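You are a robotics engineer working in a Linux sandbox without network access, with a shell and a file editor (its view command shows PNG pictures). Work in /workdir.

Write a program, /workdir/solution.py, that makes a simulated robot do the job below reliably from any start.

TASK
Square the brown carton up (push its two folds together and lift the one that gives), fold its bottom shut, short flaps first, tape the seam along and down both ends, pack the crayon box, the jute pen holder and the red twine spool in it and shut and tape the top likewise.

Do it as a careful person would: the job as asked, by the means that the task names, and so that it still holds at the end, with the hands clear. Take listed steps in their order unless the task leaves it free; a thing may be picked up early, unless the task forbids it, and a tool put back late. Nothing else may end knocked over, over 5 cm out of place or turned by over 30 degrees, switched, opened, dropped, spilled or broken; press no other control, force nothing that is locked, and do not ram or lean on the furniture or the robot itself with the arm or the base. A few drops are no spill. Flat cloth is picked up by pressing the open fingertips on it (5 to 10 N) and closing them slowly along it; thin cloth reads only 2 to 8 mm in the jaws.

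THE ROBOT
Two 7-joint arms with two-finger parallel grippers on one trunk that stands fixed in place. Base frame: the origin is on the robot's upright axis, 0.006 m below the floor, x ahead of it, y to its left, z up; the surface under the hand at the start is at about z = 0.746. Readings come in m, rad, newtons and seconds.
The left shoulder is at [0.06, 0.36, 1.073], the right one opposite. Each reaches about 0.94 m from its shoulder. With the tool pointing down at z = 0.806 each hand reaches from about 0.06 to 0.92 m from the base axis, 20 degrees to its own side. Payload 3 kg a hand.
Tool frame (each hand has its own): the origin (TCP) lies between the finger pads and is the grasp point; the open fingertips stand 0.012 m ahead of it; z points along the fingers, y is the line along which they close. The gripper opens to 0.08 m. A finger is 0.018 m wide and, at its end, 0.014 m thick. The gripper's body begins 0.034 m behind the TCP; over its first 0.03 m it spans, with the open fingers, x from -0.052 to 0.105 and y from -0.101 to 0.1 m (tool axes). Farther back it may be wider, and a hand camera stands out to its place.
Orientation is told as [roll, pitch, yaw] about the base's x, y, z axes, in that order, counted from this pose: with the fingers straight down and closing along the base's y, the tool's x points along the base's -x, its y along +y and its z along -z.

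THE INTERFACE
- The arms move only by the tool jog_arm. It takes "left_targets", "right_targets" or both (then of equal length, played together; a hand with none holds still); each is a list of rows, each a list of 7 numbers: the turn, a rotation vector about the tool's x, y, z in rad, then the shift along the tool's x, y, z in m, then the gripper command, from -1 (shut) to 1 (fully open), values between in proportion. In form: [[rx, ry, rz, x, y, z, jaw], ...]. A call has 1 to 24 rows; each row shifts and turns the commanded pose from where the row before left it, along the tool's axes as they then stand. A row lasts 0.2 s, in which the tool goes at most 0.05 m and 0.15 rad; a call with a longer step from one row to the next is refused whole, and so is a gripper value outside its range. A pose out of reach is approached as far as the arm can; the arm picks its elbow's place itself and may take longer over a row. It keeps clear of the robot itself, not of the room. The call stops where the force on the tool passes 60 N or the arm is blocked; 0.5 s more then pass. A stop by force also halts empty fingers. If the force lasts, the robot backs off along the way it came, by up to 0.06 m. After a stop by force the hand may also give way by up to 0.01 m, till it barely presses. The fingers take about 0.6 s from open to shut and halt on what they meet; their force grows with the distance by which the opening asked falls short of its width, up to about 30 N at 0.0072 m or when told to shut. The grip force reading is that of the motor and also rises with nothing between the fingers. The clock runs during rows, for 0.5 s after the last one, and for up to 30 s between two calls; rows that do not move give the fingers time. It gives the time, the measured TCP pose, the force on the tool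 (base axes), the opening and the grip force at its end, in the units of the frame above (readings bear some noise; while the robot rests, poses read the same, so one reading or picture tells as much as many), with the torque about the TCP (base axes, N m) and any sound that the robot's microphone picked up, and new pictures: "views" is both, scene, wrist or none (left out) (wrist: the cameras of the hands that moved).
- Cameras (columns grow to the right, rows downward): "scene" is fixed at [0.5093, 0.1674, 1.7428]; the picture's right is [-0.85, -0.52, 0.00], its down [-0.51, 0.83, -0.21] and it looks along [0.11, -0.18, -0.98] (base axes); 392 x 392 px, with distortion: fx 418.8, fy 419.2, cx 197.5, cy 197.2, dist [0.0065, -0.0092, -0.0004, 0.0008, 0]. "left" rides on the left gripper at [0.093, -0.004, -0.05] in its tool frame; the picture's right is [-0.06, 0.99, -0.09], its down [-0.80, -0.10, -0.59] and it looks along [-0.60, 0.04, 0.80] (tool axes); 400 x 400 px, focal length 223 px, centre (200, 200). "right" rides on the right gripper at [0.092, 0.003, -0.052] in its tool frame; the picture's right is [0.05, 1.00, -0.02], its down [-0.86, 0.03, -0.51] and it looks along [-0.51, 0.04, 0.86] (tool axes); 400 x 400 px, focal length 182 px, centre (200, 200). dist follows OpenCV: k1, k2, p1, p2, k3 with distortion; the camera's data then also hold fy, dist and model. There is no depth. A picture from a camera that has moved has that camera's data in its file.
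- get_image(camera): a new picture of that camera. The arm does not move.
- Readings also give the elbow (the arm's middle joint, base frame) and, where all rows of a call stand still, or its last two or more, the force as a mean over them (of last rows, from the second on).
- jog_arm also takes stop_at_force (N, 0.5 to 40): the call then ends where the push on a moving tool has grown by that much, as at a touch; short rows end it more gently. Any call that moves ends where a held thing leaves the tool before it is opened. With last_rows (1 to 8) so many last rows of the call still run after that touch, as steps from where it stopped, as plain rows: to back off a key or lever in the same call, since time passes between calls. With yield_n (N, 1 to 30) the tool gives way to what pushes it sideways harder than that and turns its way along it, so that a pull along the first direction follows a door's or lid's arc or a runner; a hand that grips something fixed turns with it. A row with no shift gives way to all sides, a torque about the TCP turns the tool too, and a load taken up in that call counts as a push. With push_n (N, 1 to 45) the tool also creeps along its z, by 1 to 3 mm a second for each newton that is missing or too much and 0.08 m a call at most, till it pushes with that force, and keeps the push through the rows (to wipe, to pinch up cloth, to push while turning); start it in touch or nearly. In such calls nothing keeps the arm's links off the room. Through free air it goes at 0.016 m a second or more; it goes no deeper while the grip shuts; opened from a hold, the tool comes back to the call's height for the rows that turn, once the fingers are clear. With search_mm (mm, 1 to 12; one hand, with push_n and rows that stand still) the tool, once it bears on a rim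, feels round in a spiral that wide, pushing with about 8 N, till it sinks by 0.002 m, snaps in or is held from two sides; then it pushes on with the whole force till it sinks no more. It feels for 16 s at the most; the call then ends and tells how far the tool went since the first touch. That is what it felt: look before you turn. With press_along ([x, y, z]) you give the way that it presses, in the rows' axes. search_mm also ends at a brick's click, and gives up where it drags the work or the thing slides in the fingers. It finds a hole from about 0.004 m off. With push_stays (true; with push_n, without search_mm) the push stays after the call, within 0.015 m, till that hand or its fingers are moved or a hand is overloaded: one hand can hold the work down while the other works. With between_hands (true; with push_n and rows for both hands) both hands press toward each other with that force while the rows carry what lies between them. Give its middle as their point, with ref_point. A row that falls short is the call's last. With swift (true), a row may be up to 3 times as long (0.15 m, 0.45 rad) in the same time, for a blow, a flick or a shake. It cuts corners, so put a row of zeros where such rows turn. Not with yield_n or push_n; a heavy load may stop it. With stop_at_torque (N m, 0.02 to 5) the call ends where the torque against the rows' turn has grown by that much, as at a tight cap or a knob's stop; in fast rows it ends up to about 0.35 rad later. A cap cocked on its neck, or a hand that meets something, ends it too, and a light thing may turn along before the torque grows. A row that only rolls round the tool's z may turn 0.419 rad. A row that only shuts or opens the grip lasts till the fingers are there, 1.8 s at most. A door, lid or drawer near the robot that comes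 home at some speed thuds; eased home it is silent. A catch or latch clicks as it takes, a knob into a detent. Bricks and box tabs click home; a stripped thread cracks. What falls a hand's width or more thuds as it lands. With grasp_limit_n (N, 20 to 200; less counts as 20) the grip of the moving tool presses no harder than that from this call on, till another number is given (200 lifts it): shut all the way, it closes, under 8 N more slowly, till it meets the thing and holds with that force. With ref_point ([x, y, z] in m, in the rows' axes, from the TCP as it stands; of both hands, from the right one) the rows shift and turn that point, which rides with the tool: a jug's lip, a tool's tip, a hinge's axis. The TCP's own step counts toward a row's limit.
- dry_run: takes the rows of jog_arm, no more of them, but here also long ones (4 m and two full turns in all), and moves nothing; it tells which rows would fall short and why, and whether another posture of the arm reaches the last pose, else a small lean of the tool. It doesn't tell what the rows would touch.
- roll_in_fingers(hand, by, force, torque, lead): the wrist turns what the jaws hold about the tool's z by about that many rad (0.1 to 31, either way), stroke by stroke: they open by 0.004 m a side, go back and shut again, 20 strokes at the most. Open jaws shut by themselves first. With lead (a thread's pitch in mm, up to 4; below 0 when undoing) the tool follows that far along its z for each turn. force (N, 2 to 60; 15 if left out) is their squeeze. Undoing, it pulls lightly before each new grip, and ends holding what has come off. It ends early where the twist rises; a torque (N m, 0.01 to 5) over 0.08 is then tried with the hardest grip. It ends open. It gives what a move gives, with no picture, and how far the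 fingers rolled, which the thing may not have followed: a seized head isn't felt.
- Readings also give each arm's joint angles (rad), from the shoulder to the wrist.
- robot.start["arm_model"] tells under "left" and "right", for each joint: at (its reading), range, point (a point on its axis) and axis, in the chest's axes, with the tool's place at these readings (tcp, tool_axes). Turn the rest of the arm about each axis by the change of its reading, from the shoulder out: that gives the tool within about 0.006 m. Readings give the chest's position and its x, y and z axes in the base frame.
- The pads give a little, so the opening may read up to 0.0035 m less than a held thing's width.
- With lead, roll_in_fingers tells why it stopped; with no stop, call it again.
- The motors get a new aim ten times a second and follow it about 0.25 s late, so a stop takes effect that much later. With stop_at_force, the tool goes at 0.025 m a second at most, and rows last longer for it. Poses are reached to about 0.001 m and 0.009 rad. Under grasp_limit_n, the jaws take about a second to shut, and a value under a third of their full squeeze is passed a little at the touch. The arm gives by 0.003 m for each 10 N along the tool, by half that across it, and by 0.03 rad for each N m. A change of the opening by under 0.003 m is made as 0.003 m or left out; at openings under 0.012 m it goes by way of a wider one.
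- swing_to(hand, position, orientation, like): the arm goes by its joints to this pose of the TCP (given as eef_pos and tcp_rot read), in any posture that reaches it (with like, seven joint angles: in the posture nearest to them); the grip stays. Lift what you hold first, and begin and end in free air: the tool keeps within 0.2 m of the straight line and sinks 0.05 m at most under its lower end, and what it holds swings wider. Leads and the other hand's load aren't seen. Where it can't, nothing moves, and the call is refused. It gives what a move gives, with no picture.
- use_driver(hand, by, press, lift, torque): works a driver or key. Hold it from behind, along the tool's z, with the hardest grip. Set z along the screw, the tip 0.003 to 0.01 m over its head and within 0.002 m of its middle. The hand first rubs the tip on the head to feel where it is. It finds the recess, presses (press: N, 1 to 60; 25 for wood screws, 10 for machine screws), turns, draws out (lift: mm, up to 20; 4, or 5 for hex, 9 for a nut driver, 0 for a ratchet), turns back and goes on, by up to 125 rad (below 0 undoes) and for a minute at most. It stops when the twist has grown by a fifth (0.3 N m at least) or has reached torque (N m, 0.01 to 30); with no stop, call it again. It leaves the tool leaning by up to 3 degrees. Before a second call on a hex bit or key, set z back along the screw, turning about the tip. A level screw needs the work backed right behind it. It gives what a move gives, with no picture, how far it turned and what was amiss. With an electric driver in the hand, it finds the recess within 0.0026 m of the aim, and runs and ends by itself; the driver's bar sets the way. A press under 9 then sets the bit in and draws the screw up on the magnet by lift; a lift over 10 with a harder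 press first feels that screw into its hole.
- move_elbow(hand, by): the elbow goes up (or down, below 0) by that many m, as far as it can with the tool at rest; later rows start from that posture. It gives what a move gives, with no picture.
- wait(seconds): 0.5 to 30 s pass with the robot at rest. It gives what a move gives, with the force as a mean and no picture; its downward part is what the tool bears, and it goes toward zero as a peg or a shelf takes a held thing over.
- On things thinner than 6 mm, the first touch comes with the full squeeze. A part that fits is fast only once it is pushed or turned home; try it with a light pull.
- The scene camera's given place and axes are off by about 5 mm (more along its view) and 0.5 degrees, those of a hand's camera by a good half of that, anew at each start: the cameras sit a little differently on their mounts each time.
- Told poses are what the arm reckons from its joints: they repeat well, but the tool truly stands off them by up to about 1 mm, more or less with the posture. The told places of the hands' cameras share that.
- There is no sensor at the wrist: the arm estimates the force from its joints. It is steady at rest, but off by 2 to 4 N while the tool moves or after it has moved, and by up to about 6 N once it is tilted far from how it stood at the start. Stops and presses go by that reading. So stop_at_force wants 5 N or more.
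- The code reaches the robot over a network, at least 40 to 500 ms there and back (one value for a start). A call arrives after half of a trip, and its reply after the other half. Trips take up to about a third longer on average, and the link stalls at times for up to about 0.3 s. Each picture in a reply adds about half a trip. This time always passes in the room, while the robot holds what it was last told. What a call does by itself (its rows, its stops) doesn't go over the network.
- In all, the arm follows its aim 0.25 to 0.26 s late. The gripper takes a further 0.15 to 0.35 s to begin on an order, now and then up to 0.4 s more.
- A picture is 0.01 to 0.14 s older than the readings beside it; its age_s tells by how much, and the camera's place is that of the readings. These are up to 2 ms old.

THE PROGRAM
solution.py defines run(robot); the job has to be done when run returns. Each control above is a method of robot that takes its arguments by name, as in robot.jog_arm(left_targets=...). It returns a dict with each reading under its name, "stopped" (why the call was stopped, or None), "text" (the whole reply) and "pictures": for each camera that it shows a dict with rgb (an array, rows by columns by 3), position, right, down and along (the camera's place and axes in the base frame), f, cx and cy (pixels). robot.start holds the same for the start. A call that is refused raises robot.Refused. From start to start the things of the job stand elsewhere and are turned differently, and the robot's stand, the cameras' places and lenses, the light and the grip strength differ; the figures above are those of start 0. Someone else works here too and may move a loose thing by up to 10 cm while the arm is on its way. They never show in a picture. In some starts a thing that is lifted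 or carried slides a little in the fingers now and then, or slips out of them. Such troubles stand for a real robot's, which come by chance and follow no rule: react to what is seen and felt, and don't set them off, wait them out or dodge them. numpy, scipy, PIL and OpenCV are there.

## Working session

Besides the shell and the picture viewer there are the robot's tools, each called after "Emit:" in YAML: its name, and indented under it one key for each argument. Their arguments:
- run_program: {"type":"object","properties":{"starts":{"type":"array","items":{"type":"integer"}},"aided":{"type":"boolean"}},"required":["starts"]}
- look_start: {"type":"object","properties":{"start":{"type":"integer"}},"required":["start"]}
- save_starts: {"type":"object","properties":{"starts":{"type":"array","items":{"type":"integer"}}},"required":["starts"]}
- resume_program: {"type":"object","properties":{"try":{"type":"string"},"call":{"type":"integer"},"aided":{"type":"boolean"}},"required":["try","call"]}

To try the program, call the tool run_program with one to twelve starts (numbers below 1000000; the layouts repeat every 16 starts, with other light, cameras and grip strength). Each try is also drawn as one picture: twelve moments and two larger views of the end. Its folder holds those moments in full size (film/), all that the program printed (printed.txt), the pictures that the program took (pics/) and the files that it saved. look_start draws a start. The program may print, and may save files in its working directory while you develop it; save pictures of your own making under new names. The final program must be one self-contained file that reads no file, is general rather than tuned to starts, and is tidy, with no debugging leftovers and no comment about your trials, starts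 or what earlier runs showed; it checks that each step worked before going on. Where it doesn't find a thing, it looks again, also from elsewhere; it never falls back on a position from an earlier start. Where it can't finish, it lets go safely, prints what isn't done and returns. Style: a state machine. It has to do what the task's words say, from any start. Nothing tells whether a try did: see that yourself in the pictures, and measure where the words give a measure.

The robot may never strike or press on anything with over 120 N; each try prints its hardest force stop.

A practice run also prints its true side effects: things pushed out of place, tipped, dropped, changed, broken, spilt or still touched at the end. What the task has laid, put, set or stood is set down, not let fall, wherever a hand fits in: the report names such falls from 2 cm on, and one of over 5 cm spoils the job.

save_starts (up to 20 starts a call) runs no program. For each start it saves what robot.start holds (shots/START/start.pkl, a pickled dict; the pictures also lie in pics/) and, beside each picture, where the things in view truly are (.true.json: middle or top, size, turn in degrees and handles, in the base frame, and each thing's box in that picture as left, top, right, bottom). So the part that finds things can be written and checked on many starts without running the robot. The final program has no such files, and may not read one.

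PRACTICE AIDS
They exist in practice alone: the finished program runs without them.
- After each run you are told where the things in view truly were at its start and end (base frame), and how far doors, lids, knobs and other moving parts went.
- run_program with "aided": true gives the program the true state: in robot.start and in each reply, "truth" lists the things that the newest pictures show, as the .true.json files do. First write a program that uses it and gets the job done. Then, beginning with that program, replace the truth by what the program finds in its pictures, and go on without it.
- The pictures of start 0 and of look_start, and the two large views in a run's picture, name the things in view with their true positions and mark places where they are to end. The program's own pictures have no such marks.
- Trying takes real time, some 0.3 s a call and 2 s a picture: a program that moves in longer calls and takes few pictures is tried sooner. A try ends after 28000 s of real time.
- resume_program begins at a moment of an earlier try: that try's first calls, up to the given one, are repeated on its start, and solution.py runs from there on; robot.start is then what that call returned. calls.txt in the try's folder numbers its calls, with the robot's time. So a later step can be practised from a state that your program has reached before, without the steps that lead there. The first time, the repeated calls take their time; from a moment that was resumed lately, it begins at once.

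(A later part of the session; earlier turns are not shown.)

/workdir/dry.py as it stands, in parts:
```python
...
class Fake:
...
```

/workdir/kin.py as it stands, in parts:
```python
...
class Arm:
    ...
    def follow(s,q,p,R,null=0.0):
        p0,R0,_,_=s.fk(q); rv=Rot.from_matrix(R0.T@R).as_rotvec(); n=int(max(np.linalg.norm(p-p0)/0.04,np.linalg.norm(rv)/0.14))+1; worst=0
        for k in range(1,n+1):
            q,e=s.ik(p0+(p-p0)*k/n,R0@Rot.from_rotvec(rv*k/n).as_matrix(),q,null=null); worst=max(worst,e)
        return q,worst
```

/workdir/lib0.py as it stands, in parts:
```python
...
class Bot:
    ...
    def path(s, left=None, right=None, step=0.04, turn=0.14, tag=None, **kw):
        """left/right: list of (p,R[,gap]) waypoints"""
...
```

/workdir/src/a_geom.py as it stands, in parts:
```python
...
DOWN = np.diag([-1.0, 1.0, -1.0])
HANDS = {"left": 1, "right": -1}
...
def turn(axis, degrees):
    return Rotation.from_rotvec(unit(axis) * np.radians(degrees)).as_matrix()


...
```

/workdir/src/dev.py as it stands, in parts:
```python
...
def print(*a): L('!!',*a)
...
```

```bash
cd /workdir && cat src/a_geom.py src/d_carton.py src/dev.py build.py dry.py dryall.sh
```

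```text
from collections import Counter
from contextlib import suppress
from dataclasses import dataclass, replace
from itertools import cycle

import cv2
import numpy as np
from scipy.optimize import minimize
from scipy.spatial.transform import Rotation

X, Y, Z = np.eye(3)
DOWN = np.diag([-1.0, 1.0, -1.0])
HANDS = {"left": 1, "right": -1}
OPEN, TIP = 0.08, 0.012


def vec(*parts):
    return np.array(parts, float)


def unit(v):
    return v / np.linalg.norm(v)


def sin(degrees):
    return np.sin(np.radians(degrees))


def cos(degrees):
    return np.cos(np.radians(degrees))


def wrap(degrees, period=360):
    return (degrees + period / 2) % period - period / 2


def bearing(v):
    return np.degrees(np.arctan2(v[1], v[0]))


def toward(degrees):
    return vec(cos(degrees), sin(degrees), 0)


def turn(axis, degrees):
    return Rotation.from_rotvec(unit(axis) * np.radians(degrees)).as_matrix()


def tool_axes(z, x):
    """The tool's orientation with the fingers along z and the camera on the side of x."""
    z = unit(z)
    x = unit(x - z * (x @ z))
    return np.column_stack([x, np.cross(z, x), z])


class Frame:
    """A point with three axes; as a pose of a hand it may also name the opening of the fingers."""

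    def __init__(self, point, axes, gap=None):
        self.point, self.axes, self.gap = np.array(point, float), axes, gap

    def world(self, local):
        return self.point + np.asarray(local) @ self.axes.T

    def local(self, world):
        return (np.asarray(world) - self.point) @ self.axes

    def at(self, x=0.0, y=0.0, z=0.0):
        return self.world(vec(x, y, z))

    def shifted(self, shift, gap=None):
        return Frame(self.point + shift, self.axes, self.gap if gap is None else gap)


class Place(Frame):
    """An upright frame, turned by yaw degrees."""

    def __init__(self, point, yaw=0.0):
        self.yaw, self.ahead, self.left = float(yaw), toward(yaw), toward(yaw + 90)
        super().__init__(point, np.column_stack([self.ahead, self.left, Z]))

    def moved(self, x=0.0, y=0.0, z=0.0, yaw=0.0):
        return Place(self.at(x, y, z), self.yaw + yaw)

    def distance(self, other):
        return np.linalg.norm((self.point - other.point)[:2])

    def way_to(self, other, steps=10):
        return [Place(self.point + (other.point - self.point) * k, self.yaw + wrap(other.yaw - self.yaw) * k)
                for k in np.arange(1, steps + 1) / steps]


HALF_LENGTH, HALF_WIDTH, FLAP, BOARD = 0.112, 0.077, 0.076, 0.0035
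SHORT_HINGE, LONG_HINGE = 0.049, 0.053
WALLS = [(X, HALF_LENGTH, HALF_WIDTH, SHORT_HINGE), (-X, HALF_LENGTH, HALF_WIDTH, SHORT_HINGE),
         (Y, HALF_WIDTH, HALF_LENGTH, LONG_HINGE), (-Y, HALF_WIDTH, HALF_LENGTH, LONG_HINGE)]
SHORT, LONG = slice(0, 2), slice(2, 4)

# How the carton may stand: the way of its seam, and the way that the end which is being worked on faces.
STANCES = {"lying": (Y, -X), "across": (Y, Z), "along": (X, Z), "on end": (-Z, X)}


@dataclass
class Carton:
    """The opened carton. Flap angles are in degrees, 0 straight and 90 shut, in the order of WALLS."""

    place: Place
    stance: str
    flaps: tuple = (0, 0, 0, 0)
    upright: bool = False
    skew: float = 0.0
    shut: bool = False

    @property
    def middle(self):
        if self.stance in ("lying", "on end"):
            return BOARD / 2 + (HALF_WIDTH if self.stance == "lying" else HALF_LENGTH)
        return LONG_HINGE + (BOARD / 2 if self.upright else FLAP)

    @property
    def top(self):
        return self.middle + LONG_HINGE + BOARD / 2

    def panels(self):
        """The corners of the four flaps and then of the four walls, in the frame of the place."""
        flaps, walls = [], []
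        for (normal, reach, half, hinge), angle in zip(WALLS, self.flaps):
            side, crease = np.cross(Z, normal), normal * (reach + 0.001) + Z * hinge
            tip = crease + FLAP * (Z * cos(angle) - normal * sin(angle))
            foot = crease - Z * (hinge + LONG_HINGE + (0 if self.upright else FLAP))
            for group, end, span in ((flaps, tip, side * (half - 0.002)), (walls, foot, side * (half + 0.001))):
                group.append([crease - span, end - span, end + span, crease + span])
        seam, end = STANCES[self.stance]
        corners = np.array(flaps + walls) @ tool_axes(end, seam).T + Z * self.middle
        across = np.cross(end, seam)
        return corners + (corners @ across)[..., None] * (across * (cos(self.skew) - 1) + seam * sin(self.skew))

    def shape(self, views, only=range(8), spacing=0.015):
        """For each view, the edges that it can see."""
        panels = self.panels()
        probes = np.vstack([edges(panels[i], spacing, closed=i >= 4 and abs(self.flaps[i - 4]) > 25) for i in only])
        base, u, v = panels[:, 0], panels[:, 1] - panels[:, 0], panels[:, 3] - panels[:, 0]
        inverse = np.linalg.inv(np.stack([u, v, np.cross(u, v)], 1))
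        start = (probes[None, :, :3] - base[:, None]) @ inverse
        shapes = []
        for view in views:
            rays = self.place.local(view.origin) - probes[:, :3]
            rays = (rays / np.linalg.norm(rays, axis=1, keepdims=True)) @ inverse
            length = -start[..., 2:] / (rays[..., 2:] + 1e-9)
            inside = (np.abs((start + rays * length)[..., :2] - 0.5) < 0.52).all(-1)
            shapes.append(probes[~(inside & (length[..., 0] > 0.008)).any(0)])
        return shapes

    def tape_contrast(self, views):
        """How much more orange the seam's line is than the board beside it, from down one end to down the other."""
        line = [(vec(x, 0, self.top), Z) for x in np.linspace(-0.1, 0.1, 11)]
        line += [(vec(end * (HALF_LENGTH + 0.002), 0, self.top - down), end * X) for end in (-1, 1) for down in (0.018, 0.032)]
        across = np.outer((-0.007, 0.007, -0.055, 0.055), Y)
        contrast = np.zeros((len(line), len(views)))
        for i, (point, normal) in enumerate(line):
            for j, view in enumerate(views):
                if unit(self.place.local(view.origin) - point) @ normal > 0.2:
                    red, _, blue = view.sample(view.rgb, view.pixels(self.place.world(point + across))).T
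                    orange = (red - blue) / (red + blue + 10)
                    contrast[i, j] = orange[:2].min() - orange[2:].mean()
        return contrast.max(1)

    def with_flap(self, index, angle):
        return replace(self, flaps=tuple(angle if i == index else old for i, old in enumerate(self.flaps)))

    def fitted(self, views):
        """The carton in this stance as the views show it, and how well they do."""
        near = square_grid(0.12, 0.12, 0.012)
        carton = replace(self, place=search(views, self.shape(views), self.place, near, 0.012, 42, 6)[0][1])
        for _ in range(2):
            if carton.stance == "lying":
                carton = max((replace(carton, skew=skew) for skew in range(-20, 76, 2)),
                             key=lambda c: match(views, c.shape(views), c.place, 1)[0])
            elif carton.stance != "on end":
                for i in () if carton.shut else (2, 3, 0, 1):
                    carton = max((carton.with_flap(i, angle) for angle in range(-99, 121, 3)),
                                 key=lambda c: match(views, c.shape(views, [i], 0.008), c.place, 1)[0]
                                 + 0.08 * (abs(c.flaps[i] - self.flaps[i]) < 25))
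                carton = max((replace(carton, skew=skew, place=carton.place.moved(yaw=yaw))
                              for skew in range(-8, 9) for yaw in np.arange(-3, 3.1, 0.75)),
                             key=lambda c: match(views, c.shape(views), c.place)[0])
            score, place = search(views, carton.shape(views), carton.place, square_grid(0.02, 0.02, 0.004),
                                  0.004, 6, 2, seeds=3)[0]
            carton = replace(carton, place=place)
        return score, carton




# ---------------- DEV ONLY ----------------
import pickle, base64, zlib, traceback, sys, io
np.set_printoptions(precision=3, suppress=True, linewidth=170)
_log=open('log.txt','w')
def L(*a): _log.write(' '.join(map(str,a))+'\n'); _log.flush()
def print(*a): L('!!',*a)
I=lambda v:','.join(str(int(round(x))) for x in v)
class Spy:
    def __init__(s,r,n): s.r=r; s.n=n; s.start=r.start; s.Refused=r.Refused; s.T={}; s.fresh=set(); s.note(r.start); s.pics=[]; s.job=None; s.state='x'
    def note(s,r):
        t=r.get('truth') or []
        if isinstance(t,dict): t=t['things']
        if t: s.T.update({x['name'].replace('brown carton ',''):x for x in t})
    def __getattr__(s,k):
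        f=getattr(s.r,k)
        def g(**a):
            s.n+=1; r=f(**a); s.note(r)
            if k=='dry_run' and 'fall short' in r['text']: L('   dry',r['text'][:170])
            if k=='get_image':
                c=a['camera']; h=s.job.hands; t=None if c=='scene' else (h.pose(c).point,h.pose(c).axes,h.pose(c).gap,h.mount_error[c])
                pickle.dump((s.state,c,r['pictures'][c],t,dict(s.T)),open(f'p{s.n:03d}.pkl','wb'))
            return r
        return g
    def truth(s,new=False):
        o=sorted([''.join(w[0] for w in n.split()[:2]).upper()+f"={t['now']:.0f}" for n,t in s.T.items() if 'now' in t and abs(t['now'])>0.5 and n not in('back wall','right wall')],key=lambda x:x[1]+x[0])
        old,s.old=s.__dict__.get('old',[]),list(o)
        if new: o=[x for x in o if x not in old and abs(int(x[3:]))>2]
        for n in('brown carton','back wall','red tape gun','crayon box','red twine spool','jute pen holder','carton leaflet'):
            t=s.T.get(n)
            if t:
                x=f"{n.split()[-1]}:{I(1000*np.array(t['centre']))}/{t.get('yaw') or 0:.0f}"+(f"/t{t['tilt']:.0f}" if t.get('tilt') else '')
                v=np.r_[1000*np.array(t['centre']),t.get('yaw') or 0,t.get('tilt') or 0]
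                if abs(v-s.__dict__.get('o'+n,0)).max()>(3.5 if new else 1): o.append(x); s.__dict__['o'+n]=v
        return ' '.join(o)
P=lambda p:f'{I(p.point*1000)}/{p.yaw:.1f}'
class _Un(pickle.Unpickler):
    def persistent_load(s,k): return globals()[k]
class _Pk(pickle.Pickler):
    def persistent_id(s,o): return o.__name__ if isinstance(o,type) and globals().get(o.__name__) is o and o.__module__==Job.__module__ else None
def run(robot):
    spy=Spy(robot,RESUME[0] if RESUME else 0)
    mv=Hands.move
    def move(h,ways,*a,**k):
        n=len(h.heard); r=None
        try: r=mv(h,ways,*a,**k); return r
        finally:
            f=sys._getframe(1)
            while f.f_code.co_name in('one','both','grip','through','roll','move'): f=f.f_back
            o=f'  {spy.n} {f.f_code.co_name}:{f.f_lineno}'
            for c in ways:
                p=h.pose(c); t=ways[c][-1]; o+=f" | {c[0]} {I(p.point*1000)} "+(f"e={I((p.point-t.point)*1000)} r={np.degrees(np.linalg.norm(h.row(p,t)[:3])):.0f} " if np.abs(np.array(h.row(p,t)[:6])*(.1,.1,.1,1,1,1)).max()>0.0025 else '')+f"F={I(h.force(c))} g={p.gap*1000:.0f}"+(f" T={np.array(h.state[c+'_wrist_torque'])@p.axes[:,2]:.2f}" if 0.018<p.gap<0.026 else '')
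            L(o,h.heard[n:].replace('heard: ',''),(h.state['stopped'] or '').replace('stopped in ','').replace('the force on the tool ','')[:60],spy.truth(True),*[l for l in h.state['text'].splitlines() if not l.startswith(('t:','left','right','chest','heard','hardest','stop','truth','pic'))][:2])
    Hands.move=move
    def spyon(o,name,fmt):
        f=o[name] if isinstance(o,dict) else getattr(o,name)
        def g(*a,**k): r=f(*a,**k); L('  >',spy.n,name,fmt(r,*a)); return r
        o.__setitem__(name,g) if isinstance(o,dict) else setattr(o,name,g)
    def cf(r,*a):
        c=r[1]; o=f'{r[0]:.2f} {c.stance} {P(c.place)} {c.flaps} skew {c.skew} moved {I(1000*a[0].place.local(c.place.point)[:2])}'
        if 'back wall' in spy.T and 'brown carton' in spy.T: o+=' err '+I(1000*(c.place.point-(np.array(spy.T['brown carton']['centre'])+spy.T['brown carton' if c.stance=='lying' else 'back wall']['centre'])/2)[:2])
        return o
    spyon(Carton,'fitted',cf)
    spyon(Carton,'tape_contrast',lambda r,*a:I(r*100))
    spyon(Thing,'find',lambda r,*a:f'{a[0].name} {r[0]:.2f} {P(r[1])}')
    spyon(globals(),'polish',lambda r,*a:f'{P(r[0])} {np.round(r[1]*1000,1)}')
    spyon(Job,'see_flat',lambda r,j,*a:P(j.room.flat))
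    spyon(Room,'choose_work_place',lambda r,m:f'work {P(m.work)} flat {P(m.flat)} table {P(m.table)} leaflet {P(m.leaflet)}')
    job=Job(spy); first=None
    if RESUME:
        name,d,hd=_Un(io.BytesIO(zlib.decompress(base64.b64decode(RESUME[1])))).load(); job.__dict__.update(d); job.hands.__dict__.update(hd); first=getattr(job,name)
    spy.job=job; st=Job.step
    def step(j,state):
        name=spy.state=state.__name__; L(f"== {spy.n} {name} t={j.hands.state['t']:.0f}",spy.truth())
        f=open(f's{spy.n:03d}_{name}.pkl','wb'); _Pk(f).dump((name,{k:v for k,v in j.__dict__.items() if k!='hands'},{k:v for k,v in j.hands.__dict__.items() if k not in('robot','state')})); f.close()
        if name in STOP and spy.n>(RESUME[0] if RESUME else 0): return None
        return st(j,state)
    Job.step=step
    try: job.run(first)
    except Exception: L('EXC',traceback.format_exc()[-900:])
    L('== end',spy.n,spy.truth())
"""build.py final | build.py [stop=a,b] [from=runs/X/sNNN_state.pkl]"""
import sys,glob,base64,zlib,os
o=dict(a.split('=') if '=' in a else (a,1) for a in sys.argv[1:])
s=''.join(open(f).read() for f in sorted(glob.glob('/workdir/src/?_*.py')))
if 'final' not in o:
    r=None
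    if 'from' in o: f=glob.glob(o['from'])[0]; r=(int(os.path.basename(f)[1:4]),base64.b64encode(zlib.compress(open(f,'rb').read())).decode()); print(f)
    s+=open('/workdir/src/dev.py').read()+f"RESUME={r!r}\nSTOP={str(o.get('stop','')).split(',')!r}\n"
if 'x' in o: s+=open(o['x']).read()
open('/workdir/solution.py','w').write(s); compile(s,'solution.py','exec')
"""dry.py RUN [v]: kinematic dry run of the real program from RUN's feel_table state; prints per-state worst IK error / clearances"""
import warnings;warnings.simplefilter('ignore')
import sys,glob,pickle,io,os,numpy as np
from kin import Arm
exec(''.join(open(f).read() for f in sorted(glob.glob('src/?_*.py'))))
np.set_printoptions(precision=2,suppress=True,linewidth=170)
class _Un(pickle.Unpickler):
    def persistent_load(s,k): return globals()[k]
P=lambda p:f'{np.int32(p.point*1000)}/{p.yaw:.0f}'
class Fake:
    class Refused(Exception): pass
    def __init__(s):
        st=pickle.load(open('shots/0/start.pkl','rb')); s.arm={h:Arm(st,h) for h in HANDS}; s.base=st
        s.q={h:np.array(st[h+'_joint angles']) for h in HANDS}; s.cmd={h:s.arm[h].fk(s.q[h])[:2] for h in HANDS}; s.gap=dict.fromkeys(HANDS,.08); s.start=s.read(); s.worst={}; s.job=None
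    def read(s):
        d=dict(s.base); d['stopped']=None; d['text']=''
        for h in HANDS:
            p,R=s.cmd[h]; d[h+'_eef_pos']=list(p); d[h+'_tcp_rot']=list(Rotation.from_matrix(R@DOWN).as_euler('xyz')); d[h+'_finger_gap']=s.gap[h]; d[h+'_joint angles']=list(s.q[h]); d[h+'_elbow']=list(s.arm[h].fk(s.q[h])[2][3])
        return d
    def balls(s,h):
        p,R,J,A=s.arm[h].fk(s.q[h]); c,r=hand_balls(Frame(p,R,s.gap[h])); w=J[5]; e=J[3]
        L=[e+(w-e)*k for k in np.linspace(0,1,6)]+[p-R[:,2]*.27]
        return np.vstack([c,L]),np.r_[r,[.07,.065,.06,.06,.06,.06,.05]]
    def note(s,k,v):
        f=sys._getframe(1)
        while not isinstance(f.f_locals.get('self'),Job) or f.f_code.co_name in('through','roll','<lambda>','<genexpr>'): f=f.f_back
        if v<s.worst.get(k,(9,))[0]: s.worst[k]=(v,f'{f.f_code.co_name}:{f.f_lineno-f.f_code.co_firstlineno}')
    def check(s):
        B={h:s.balls(h) for h in HANDS}; m=s.job.room
        s.note('arms',(np.linalg.norm(B['left'][0][:,None]-B['right'][0],axis=2)-B['left'][1][:,None]-B['right'][1]).min())
        for h,(c,r) in B.items():
            s.note(h[0]+'leaf',(m.from_leaflet(c)-r).min()-.01); s.note(h[0]+'wall',(TABLE_HALF-m.table.local(c)[:,1]-r).min())
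            s.note(h[0]+'body',(np.linalg.norm(c[:-4,:2],axis=1)-r[:-4]).min()-.12)
            q=s.q[h]; a=s.arm[h]; mm=np.minimum(q-a.lo,a.hi-q); s.note(f'{h[0]}q{mm.argmin()+1}',(mm.min()-.05)/10)
    def jog_arm(s,left_targets=None,right_targets=None,**k):
        for i in range(len(left_targets or right_targets)):
            for h,rows in(('left',left_targets),('right',right_targets)):
                if not rows: continue
                r=rows[i]; p,R=s.cmd[h]; s.cmd[h]=(p+R@r[3:6],R@Rotation.from_rotvec(r[:3]).as_matrix()); s.gap[h]=(r[6]+1)*.04
                s.q[h],e=s.arm[h].ik(*s.cmd[h],s.q[h],null=0.02); s.note(h[0]+'IK',.002-e)
            s.check()
        d=s.read()
        if k.get('stop_at_force')==6: d['stopped']='as much as was asked'; d[h+'_eef_pos'][2]=d['left_eef_pos'][2]*0+d[h+'_eef_pos'][2]
        return d
    def dry_run(s,**k):
        (h,rows),=k.items(); h=h[:-8]; q=s.q[h]; p,R=s.cmd[h]
        for r in rows:
            p,R=p+R@r[3:6],R@Rotation.from_rotvec(r[:3]).as_matrix(); q,e=s.arm[h].follow(q,p,R,.02)
            if e>.004: return {'text':'fall short'}
        return {'text':''}
    def swing_to(s,hand,position,orientation,like):
        R=Rotation.from_euler('xyz',orientation).as_matrix()@DOWN; a=s.arm[hand]; q=s.q[hand]; nom=a.nom; a.nom=np.array(like)
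        q,e=a.follow(q,np.array(position),R)
        for _ in range(12): q,e=a.ik(np.array(position),R,q,null=.3)
        a.nom=nom
        if e>.003: raise s.Refused
        s.q[hand]=q; s.cmd[hand]=(np.array(position),R); return s.read()
def see_flat(j): j.rest(j.flat_lookout() if hasattr(j,'flat_lookout') else Place(j.room.flat.point,j.room.flat.yaw/2),0.3); return 0
def mock():
    Job.see_thing=lambda *a:True
    globals()['search']=lambda v,sh,pl,*a,**k:[(1,pl)]
    Carton.fitted=lambda c,v:(1,c); Carton.tape_contrast=lambda c,v:np.ones(15)
    Hands.view=lambda *a:None
    def grip(h,hand,gap,**o):
        h.one(hand,h.aim[hand].shifted(0,gap)); return sys._getframe(1).f_locals.get('thing',Gun).width if 'thing' in sys._getframe(1).f_locals else .003
    Hands.grip=grip
    def pr(j,end,z,pitch): j.roll((end*.132,z,pitch),(end*.118,z,pitch)); return end*.118
    Job.press_roller=pr; Room.set_height=lambda *a:None
def go(run,work=None,verbose=True):
    f=sorted(x for x in glob.glob('runs/*/s0[01]*_feel_table.pkl') if int(x.split('start')[1].split('/')[0])%16==int(run) and x[5:8]>='049')
    R=Fake(); j=Job(R)
    if f: j.room=_Un(open(f[-1],'rb')).load()[1]['room']
    else:
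        for k,(p,y) in pickle.load(open('rooms.pkl','rb'))[int(run)].items():
            if k in('flat','table','leaflet'): setattr(j.room,k,Place(p,y))
            else: getattr(j.room,k).place=Place(p,y)
    R.job=j; m=j.room; j.stand_back()
    print('\n#',run,end='')
    if 0: print(run,'table',P(m.table),'flat',P(m.flat),'leaf',P(m.leaflet),*[P(t.place) for t in m.loose])
    if work: m.choose_work_place=lambda:setattr(m,'work',Place((*work[:2],m.table.point[2]),work[2]))
    st=j.feel_table; tot=0
    for _ in range(30):
        R.worst={}; n=st.__name__; was=[t.place for t in(m.gun,m.holder,m.spool,m.box)]
        try: st=st()
        except Setback as e: print('  !!',n,e); break
        bad=[f'{k}={v*1000:.0f}@{w}' for k,(v,w) in R.worst.items() if v<0]; tot+=sum(min(v,0) for v,w in R.worst.values())
        if n=='feel_table': bad.append('work '+P(m.work))
        if n=='make_room': bad+=[t.name.split()[1]+P(t.place) for t,w in zip((m.gun,m.holder,m.spool,m.box),was) if t.place is not w]
        if bad and verbose: print('  ',n,*bad,end=';')
        if st is None: break
    return j
mock()
if __name__=='__main__':
    for r in sys.argv[1].split(','): go(r,*map(eval,sys.argv[2:]))
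cd /workdir; for n in ${@:-$(seq 0 15)}; do (OMP_NUM_THREADS=1 python3 dry.py $n > /tmp/dry$n.txt 2>&1) & done; wait; for n in ${@:-$(seq 0 15)}; do cat /tmp/dry$n.txt; done | sed 's/  */ /g; s/make_room //g; s/feel_table //' | cut -c1-700
```

```bash
cd /workdir && sed -i "s/d=dict(s.base); d\['stopped'\]=None; d\['text'\]=''/d=dict(s.base); d['stopped']=None; d['text']='heard: rip, snap'/" dry.py && nproc && time bash dryall.sh; ls runs | tail -15; ls runs/051_start18/*.pkl | grep s1
```

```text
2

# 0 work [559 4 746]/-6; gun[ 544 -392 746]/-20; holder[491 271 746]/66; spool[616 355 746]/-64; box[746 272 746]/90; turn_along rbody=-11@swivel:11 rq7=-5@swivel:8; tape rq4=-2@tape:18; turn_across rq7=-5@swivel:13; turn_along rbody=-5@swivel:8 rq7=-5@swivel:8; tape rq4=-1@tape:18; check_tape rIK=-379@rest:4 rq7=-5@rest:4 rq2=-5@rest:4;
# 1 work [549 15 750]/-8; gun[ 536 -363 750]/-30; turn_along rbody=-29@swivel:11 rq7=-5@swivel:8; tape rq4=-5@tape:18 rIK=-8@tape:18; turn_across rbody=-2@swivel:15 rq7=-5@swivel:13 rq1=-5@rest:4; fold_short rbody=-54@fold_short:15; turn_along rbody=-23@swivel:8 rq7=-5@swivel:8; tape rq4=-5@tape:18 rIK=-6@tape:18;
# 2 work [549 9 734]/-4; holder[470 270 734]/-5; spool[613 347 734]/-5; box[742 275 734]/45; turn_along rbody=-6@swivel:11 rq7=-5@swivel:8; tape rq4=-2@tape:18; turn_across rq7=-5@swivel:13; turn_along rbody=-3@swivel:8 rq7=-5@swivel:8;
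# 3 work [580 9 734]/-10; gun[ 724 -338 734]/-30; turn_along rbody=-20@swivel:8 rq7=-5@swivel:8; tape rq4=-3@tape:18; turn_across rbody=-0@swivel:15 rq7=-5@swivel:13; turn_along rbody=-20@swivel:8 rq7=-5@swivel:8; tape rq4=-2@tape:18;
# 4 work [585 0 726]/-12; holder[506 278 726]/2; box[759 345 726]/-90; turn_along rbody=-25@swivel:8 rq7=-5@swivel:8; tape rq4=-5@tape:18 rIK=-1@tape:18; turn_across rbody=-7@swivel:15 rq7=-5@swivel:13; turn_along rbody=-19@swivel:8 rq7=-5@swivel:8; tape rq4=-4@tape:18;
# 5 work [549 0 742]/-10; holder[472 274 742]/-3; box[741 260 742]/-120; turn_along rbody=-30@swivel:11 rq7=-5@swivel:8; tape rbody=-10@tape:18 rq4=-5@tape:18 rIK=-19@tape:18; turn_across rbody=-4@swivel:15 rq7=-5@swivel:13 rq1=-5@rest:4; fold_short rbody=-57@fold_short:15; turn_along rbody=-25@swivel:8 rq7=-5@swivel:8; tape rbody=-45@tape:18 rq4=-5@tape:18 rIK=-15@tape:18;
# 6 work [510 24 730]/-10; gun[ 503 -346 730]/-20; square lbody=-3@rest:4; turn_along rbody=-50@swivel:11 rq7=-5@swivel:8; tape rq4=-5@tape:18 rIK=-196@tape:21 rq5=-5@tape:18 rq2=-5@tape:18 rq6=-5@put:8; check_tape rIK=-225@rest:4 rq5=-5@rest:4 rq6=-5@rest:4; tip_on_end rIK=-149@rest:4 rq5=-5@roll_over:14 rq6=-4@rest:4 rq2=-5@roll_over:14; set_upright rIK=-195@roll_over:14 rq5=-5@roll_over:14 rq6=-3@rest:4 rq2=-5@roll_over:14; spread rIK=-230@spread:5 rq5=-5@spread:5 rq6=-5@spread:5; pack rIK=-111@make_way:3 rq5=-5@make_way:3; pack rIK=-111@make_way:3 rq5=-5@make_way:3; pack rIK=-111@make_way:3 rq5=-5@make_way:3; raise_long rIK=-102@rest:4 rq5=-5@raise_long:9 rq7=-5@raise_long:9 rq6=-5@raise

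# 7 work [529 -10 734]/-16; gun[ 522 -377 734]/-0; box[678 346 734]/75; turn_along rbody=-60@swivel:11 rq7=-5@swivel:8; tape rq4=-5@tape:18 rIK=-142@tape:21 rq5=-5@lay_strip:17 rq2=-5@tape:18 rq1=-5@put:3; check_tape rIK=-216@rest:4 rq5=-5@rest:4 rq1=-5@rest:4 rq6=-5@rest:4; tip_on_end rIK=-255@roll_over:14 rq5=-5@roll_over:14 rq6=-3@roll_over:14 rq2=-5@roll_over:14; set_upright rIK=-203@roll_over:14 rq5=-5@roll_over:14 rq3=-5@roll_over:14 rq2=-5@roll_over:14 rq6=-5@rest:4; spread rIK=-205@spread:5 rq5=-5@spread:5 rq6=-5@spread:5; pack rIK=-110@make_way:3 rq5=-5@make_way:3; pack rIK=-110@make_way:3 rq5=-5@make_way:3; pack rIK=-110@make_way:3 rq5=-5@make_way:3; raise_long rIK=-104@rest:4 rq5=

# 8 work [ 559 -255 730]/0; lwall=-10@make_way:3 holder[ 746 -240 730]/-39; lwall=-10@make_way:3 spool[ 267 -644 730]/-39; lwall=-10@make_way:3 rq7=-5@park:8 box[ 760 -367 730]/60; slide rIK=-548@slide:18 lwall=-1@stand_back:3 rq2=-5@rest:4 rq7=-5@rest:4; slide rIK=-420@rest:4 rq2=-5@rest:4; square rIK=-531@square:24 rq2=-5@square:23; stand_up rIK=-889@roll_over:16 lwall=-59@rest:4 rq2=-5@roll_over:14 rq6=-5@roll_over:16 rq5=-5@roll_over:16 rq1=-5@rest:4; fold_short rIK=-248@rest:4 rq5=-5@fold_short:15 rq1=-5@rest:4; turn_along rIK=-248@rest:4 rq1=-5@swivel:8 rq3=-5@swivel:8 rq5=-5@swivel:8; fold_long rIK=-368@fold_long:11 arms=-31@fold_long:11 rq1=-5@fold_long:6 rq5=-5@fold_long:6; !! tape 

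# 9 work [475 15 741]/-18; gun[ 479 -482 741]/60; holder[457 287 741]/162; spool[583 351 741]/-13; box[709 235 741]/-180; turn_along rbody=-102@swivel:8 rq7=-5@swivel:8; tape rbody=-20@lay_strip:17 rq4=-5@tape:18 rIK=-140@tape:21 rq5=-5@lay_strip:14 rq2=-5@tape:18 rq6=-5@tape:18; check_tape rIK=-205@rest:4 rq6=-5@rest:4 rq5=-5@rest:4; tip_on_end rIK=-146@roll_over:14 rq5=-5@roll_over:14 rq6=-4@roll_over:14 rq2=-5@roll_over:14; turn_across rbody=-92@swivel:15 rq7=-5@swivel:13 rq1=-5@rest:4; fold_short rbody=-71@fold_short:15; turn_along rbody=-103@swivel:8 rq7=-5@swivel:8; tape rbody=-5@lay_strip:17 rq4=-5@tape:18 rIK=-183@tape:21 rq5=-5@lay_strip:14 rq1=-5@tape:21 rq6=-5@put:3; check_tape rI
# 10 work [554 15 738]/-16; gun[ 682 -299 738]/-10; turn_along rbody=-77@swivel:11 rq7=-5@swivel:8; tape rq4=-5@tape:18 rIK=-273@tape:21 rq2=-5@tape:18 rq5=-5@tape:18 rq6=-4@tape:18; check_tape rIK=-229@rest:4 rq5=-5@rest:4 rq6=-5@rest:4; tip_on_end rIK=-160@roll_over:14 rq5=-5@roll_over:14 rq2=-5@roll_over:14; set_upright rIK=-174@roll_over:14 rq5=-5@roll_over:14 rq2=-5@roll_over:14 rq6=-5@rest:4; spread rIK=-194@rest:4 rq5=-5@spread:5 rq6=-5@spread:5; pack rIK=-110@make_way:3 rq5=-5@make_way:3; pack rIK=-110@make_way:3 rq5=-5@make_way:3; pack rIK=-110@make_way:3 rq5=-5@make_way:3; raise_long rIK=-112@rest:4 rq5=-5@raise_long:9 rq7=-5@raise_long:9 rq6=-5@raise_long:10; turn_across rIK=-212@

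# 11 work [559 0 739]/-6; gun[ 702 -372 739]/50; holder[606 447 739]/32; turn_along rbody=-11@swivel:11 rq7=-5@swivel:8; tape rq4=-3@tape:18; turn_across rq7=-5@swivel:13; turn_along rbody=-2@swivel:8 rq7=-5@swivel:8; tape rq4=-1@tape:18;
# 12 work [629 0 738]/-20; box[756 354 738]/60; turn_along rbody=-52@swivel:8 rq7=-5@swivel:8; tape rq4=-5@tape:18 rIK=-4@tape:18; turn_across rbody=-40@swivel:15 rq7=-5@swivel:13; fold_short rbody=-41@fold_short:15; turn_along rbody=-41@swivel:8 rq7=-5@swivel:8; tape rq4=-5@tape:18 rIK=-4@tape:18;
# 13 work [590 0 744]/-12; holder[567 343 744]/104; spool[701 330 744]/102; turn_along rbody=-23@swivel:8 rq7=-5@swivel:8; tape rq4=-4@tape:18; turn_across rbody=-6@swivel:15 rq7=-5@swivel:13; fold_short rbody=-50@fold_short:15; turn_along rbody=-20@swivel:8 rq7=-5@swivel:8; tape rq4=-4@tape:18;
# 14 work [524 30 738]/-6; gun[ 572 -358 738]/10; square lbody=-7@rest:4; turn_along rbody=-30@swivel:11 rq7=-5@swivel:8; tape rbody=-10@tape:18 rq4=-5@tape:18 rIK=-19@tape:18; turn_across rbody=-7@swivel:15 rq7=-5@swivel:13 rq1=-5@rest:4; fold_short rbody=-54@fold_short:15; turn_along rbody=-30@swivel:8 rq7=-5@swivel:8; tape rbody=-47@tape:18 rq4=-5@tape:18 rIK=-14@tape:18;
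# 15 work [590 0 726]/-12; gun[ 666 -359 726]/0; spool[553 272 726]/-1; turn_along rbody=-22@swivel:8 rq7=-5@swivel:8; tape rq4=-4@tape:18; turn_across rbody=-4@swivel:15 rq7=-5@swivel:13; turn_along rbody=-18@swivel:8 rq7=-5@swivel:8; tape rq4=-3@tape:18;
051_start23
051_start24
052_start22
053_start22
054_start22
055_start22
056_start22
057_start22
058_start18
059_start18
060_start24
060_start26
060_start28
060_start30
060_start31
runs/051_start18/s108_fold_long.pkl
runs/051_start18/s117_tape.pkl
runs/051_start18/s164_check_tape.pkl
runs/051_start18/s169_tip_on_end.pkl
runs/051_start18/s176_recover.pkl
runs/051_start18/s181_tip_on_end.pkl
runs/051_start18/s192_set_upright.pkl
real	0m46.312s
user	1m30.363s
sys	0m1.321s
```

```bash
cd /workdir && cat kin.py ed.py sm.sh lg.sh && cat > /tmp/q7.py <<'E'
import sys; sys.path.insert(0,'/workdir'); sys.argv=['x']
from dry import *
R=Fake()
for h,s in HANDS.items():
    a=R.arm[h]; print(h,a.lo,a.hi)
    for p in [(0.6,0.0,0.95),(0.5,s*0.4,0.8),(0.3,s*0.6,0.8),(0.7,s*0.3,0.8)]:
        q,e=a.follow(R.q[h],np.array(p),DOWN,0.02); print(p,np.degrees(q[6]).round(),'bearing range',180+np.degrees([q[6]-a.hi[6],q[6]-a.lo[6]]).round(), 180-np.degrees([q[6]-a.hi[6],q[6]-a.lo[6]]).round(), np.degrees(a.follow(q,np.array(p),turn(Z,10)@DOWN,0.02)[0][6]).round())
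E
python3 /tmp/q7.py
```

```text
import numpy as np, pickle
from scipy.spatial.transform import Rotation as Rot
def rodr(a,t):
    K=np.array([[0,-a[2],a[1]],[a[2],0,-a[0]],[-a[1],a[0],0]]); return np.eye(3)+np.sin(t)*K+(1-np.cos(t))*K@K
class Arm:
    def __init__(s,start,h):
        m=start['arm_model'][h]; c=np.array(start['chest position'])
        s.q0=np.array(m['at']); s.pt=np.array(m['point'])+c; s.ax=np.array(m['axis']); s.ax/=np.linalg.norm(s.ax,axis=1)[:,None]
        s.tcp=np.array(m['tcp'])+c; s.R=Rot.from_matrix(np.array(m['tool_axes']).T).as_matrix(); s.lo,s.hi=np.array(m['range']).T
        s.nom=np.array([0,0.2,0,2.2,0,1.2,-0.78])
    def fk(s,q):
        R=np.eye(3); t=np.zeros(3); P=[];Ax=[]
        for i in range(7):
            P.append(R@s.pt[i]+t); Ax.append(R@s.ax[i])
            r=rodr(s.ax[i],q[i]-s.q0[i]); t=t+R@(s.pt[i]-r@s.pt[i]); R=R@r
        return R@s.tcp+t,R@s.R,np.array(P),np.array(Ax)
    def ik(s,p,R,q,it=30,null=0.0):
        q=np.array(q,float)
        for k in range(it):
            p0,R0,P,Ax=s.fk(q); e=np.r_[p-p0,0.3*Rot.from_matrix(R@R0.T).as_rotvec()]
            if np.linalg.norm(e)<2e-4 and k>0: break
            J=np.vstack([np.cross(Ax,p0-P).T,0.3*Ax.T]); Ji=J.T@np.linalg.inv(J@J.T+1e-4*np.eye(6))
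            d0=Ji@e; sat=((q<=s.lo+1e-6)&(d0<0))|((q>=s.hi-1e-6)&(d0>0))
            if sat.any(): J[:,sat]=0; Ji=J.T@np.linalg.inv(J@J.T+1e-4*np.eye(6))
            dq=Ji@e+(np.eye(7)-Ji@J)@(s.nom-q)*(null if k==0 else 0)
            q=np.clip(q+dq*min(1,0.3/np.abs(dq).max()),s.lo,s.hi)
        return q,np.linalg.norm(e)
    def follow(s,q,p,R,null=0.0):
        p0,R0,_,_=s.fk(q); rv=Rot.from_matrix(R0.T@R).as_rotvec(); n=int(max(np.linalg.norm(p-p0)/0.04,np.linalg.norm(rv)/0.14))+1; worst=0
        for k in range(1,n+1):
            q,e=s.ik(p0+(p-p0)*k/n,R0@Rot.from_rotvec(rv*k/n).as_matrix(),q,null=null); worst=max(worst,e)
        return q,worst
"""tiny edit helper: ed(file,(old,new),...) ; func(file,name,text) replaces a def"""
import re
def ed(f,*pairs):
    p='/workdir/src/'+f; s=open(p).read()
    for a,b in pairs:
        assert s.count(a)==1,(s.count(a),a); s=s.replace(a,b)
    open(p,'w').write(s)
def func(f,name,text):
    p='/workdir/src/'+f; s=open(p).read()
    ms=list(re.finditer(r'^( *)def '+name+r'\(.*\n(?:\n*\1 +.*\n)+',s,re.M)); assert len(ms)==1,(name,len(ms)); m=ms[0]
    text=text.strip('\n')
    open(p,'w').write(s[:m.start()]+(text+'\n'+s[m.end():] if text else s[m.end():].lstrip('\n')))
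# sm.sh N : summary of last N runs
for d in $(ls -d /workdir/runs/*|sort -V|tail -$1); do echo "# $(basename $d): $(grep '^== [0-9]' $d/log.txt | awk '{printf "%s%s ",$2,substr($3,1,6)}')"; grep -A0 -E '^(!!|EXC|[A-Za-z]*Error)' $d/log.txt | grep -v '^--' | cut -c1-170; done
# lg.sh RUN from to : log lines by call number
awk -v a=$2 -v b=$3 '{n=($1=="=="||$1==">")?$2:$1; if(n+0>0)c=n+0; if(c>=a&&c<=b)print}' /workdir/runs/$1*/log.txt | grep -v ' rest:.*g=80 *$' | sed 's/stops so far.*//; s/  */ /g; s/:[0-9]* |/ |/' | cut -c1-${4:-200}
left [-2.86 -1.73 -2.86  0.1  -2.86 -0.58 -3.65] [2.86 1.73 2.86 3.04 2.86 3.12 2.08]
(0.6, 0.0, 0.95) 39.0 bearing range [100. 428.] [260. -68.] 48.0
(0.5, 0.4, 0.8) -6.0 bearing range [ 55. 383.] [305. -23.] 2.0
(0.3, 0.6, 0.8) -59.0 bearing range [  2. 330.] [358.  30.] -50.0
(0.7, 0.3, 0.8) 7.0 bearing range [ 68. 396.] [292. -36.] 16.0
right [-2.86 -1.73 -2.86  0.1  -2.86 -0.58 -3.65] [2.86 1.73 2.86 3.04 2.86 3.12 2.08]
(0.6, 0.0, 0.95) 38.0 bearing range [ 99. 427.] [261. -67.] 29.0
(0.5, -0.4, 0.8) -7.0 bearing range [ 54. 382.] [306. -22.] -16.0
(0.3, -0.6, 0.8) -60.0 bearing range [  1. 329.] [359.  31.] -68.0
(0.7, -0.3, 0.8) 6.0 bearing range [ 67. 395.] [293. -35.] -3.0
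```

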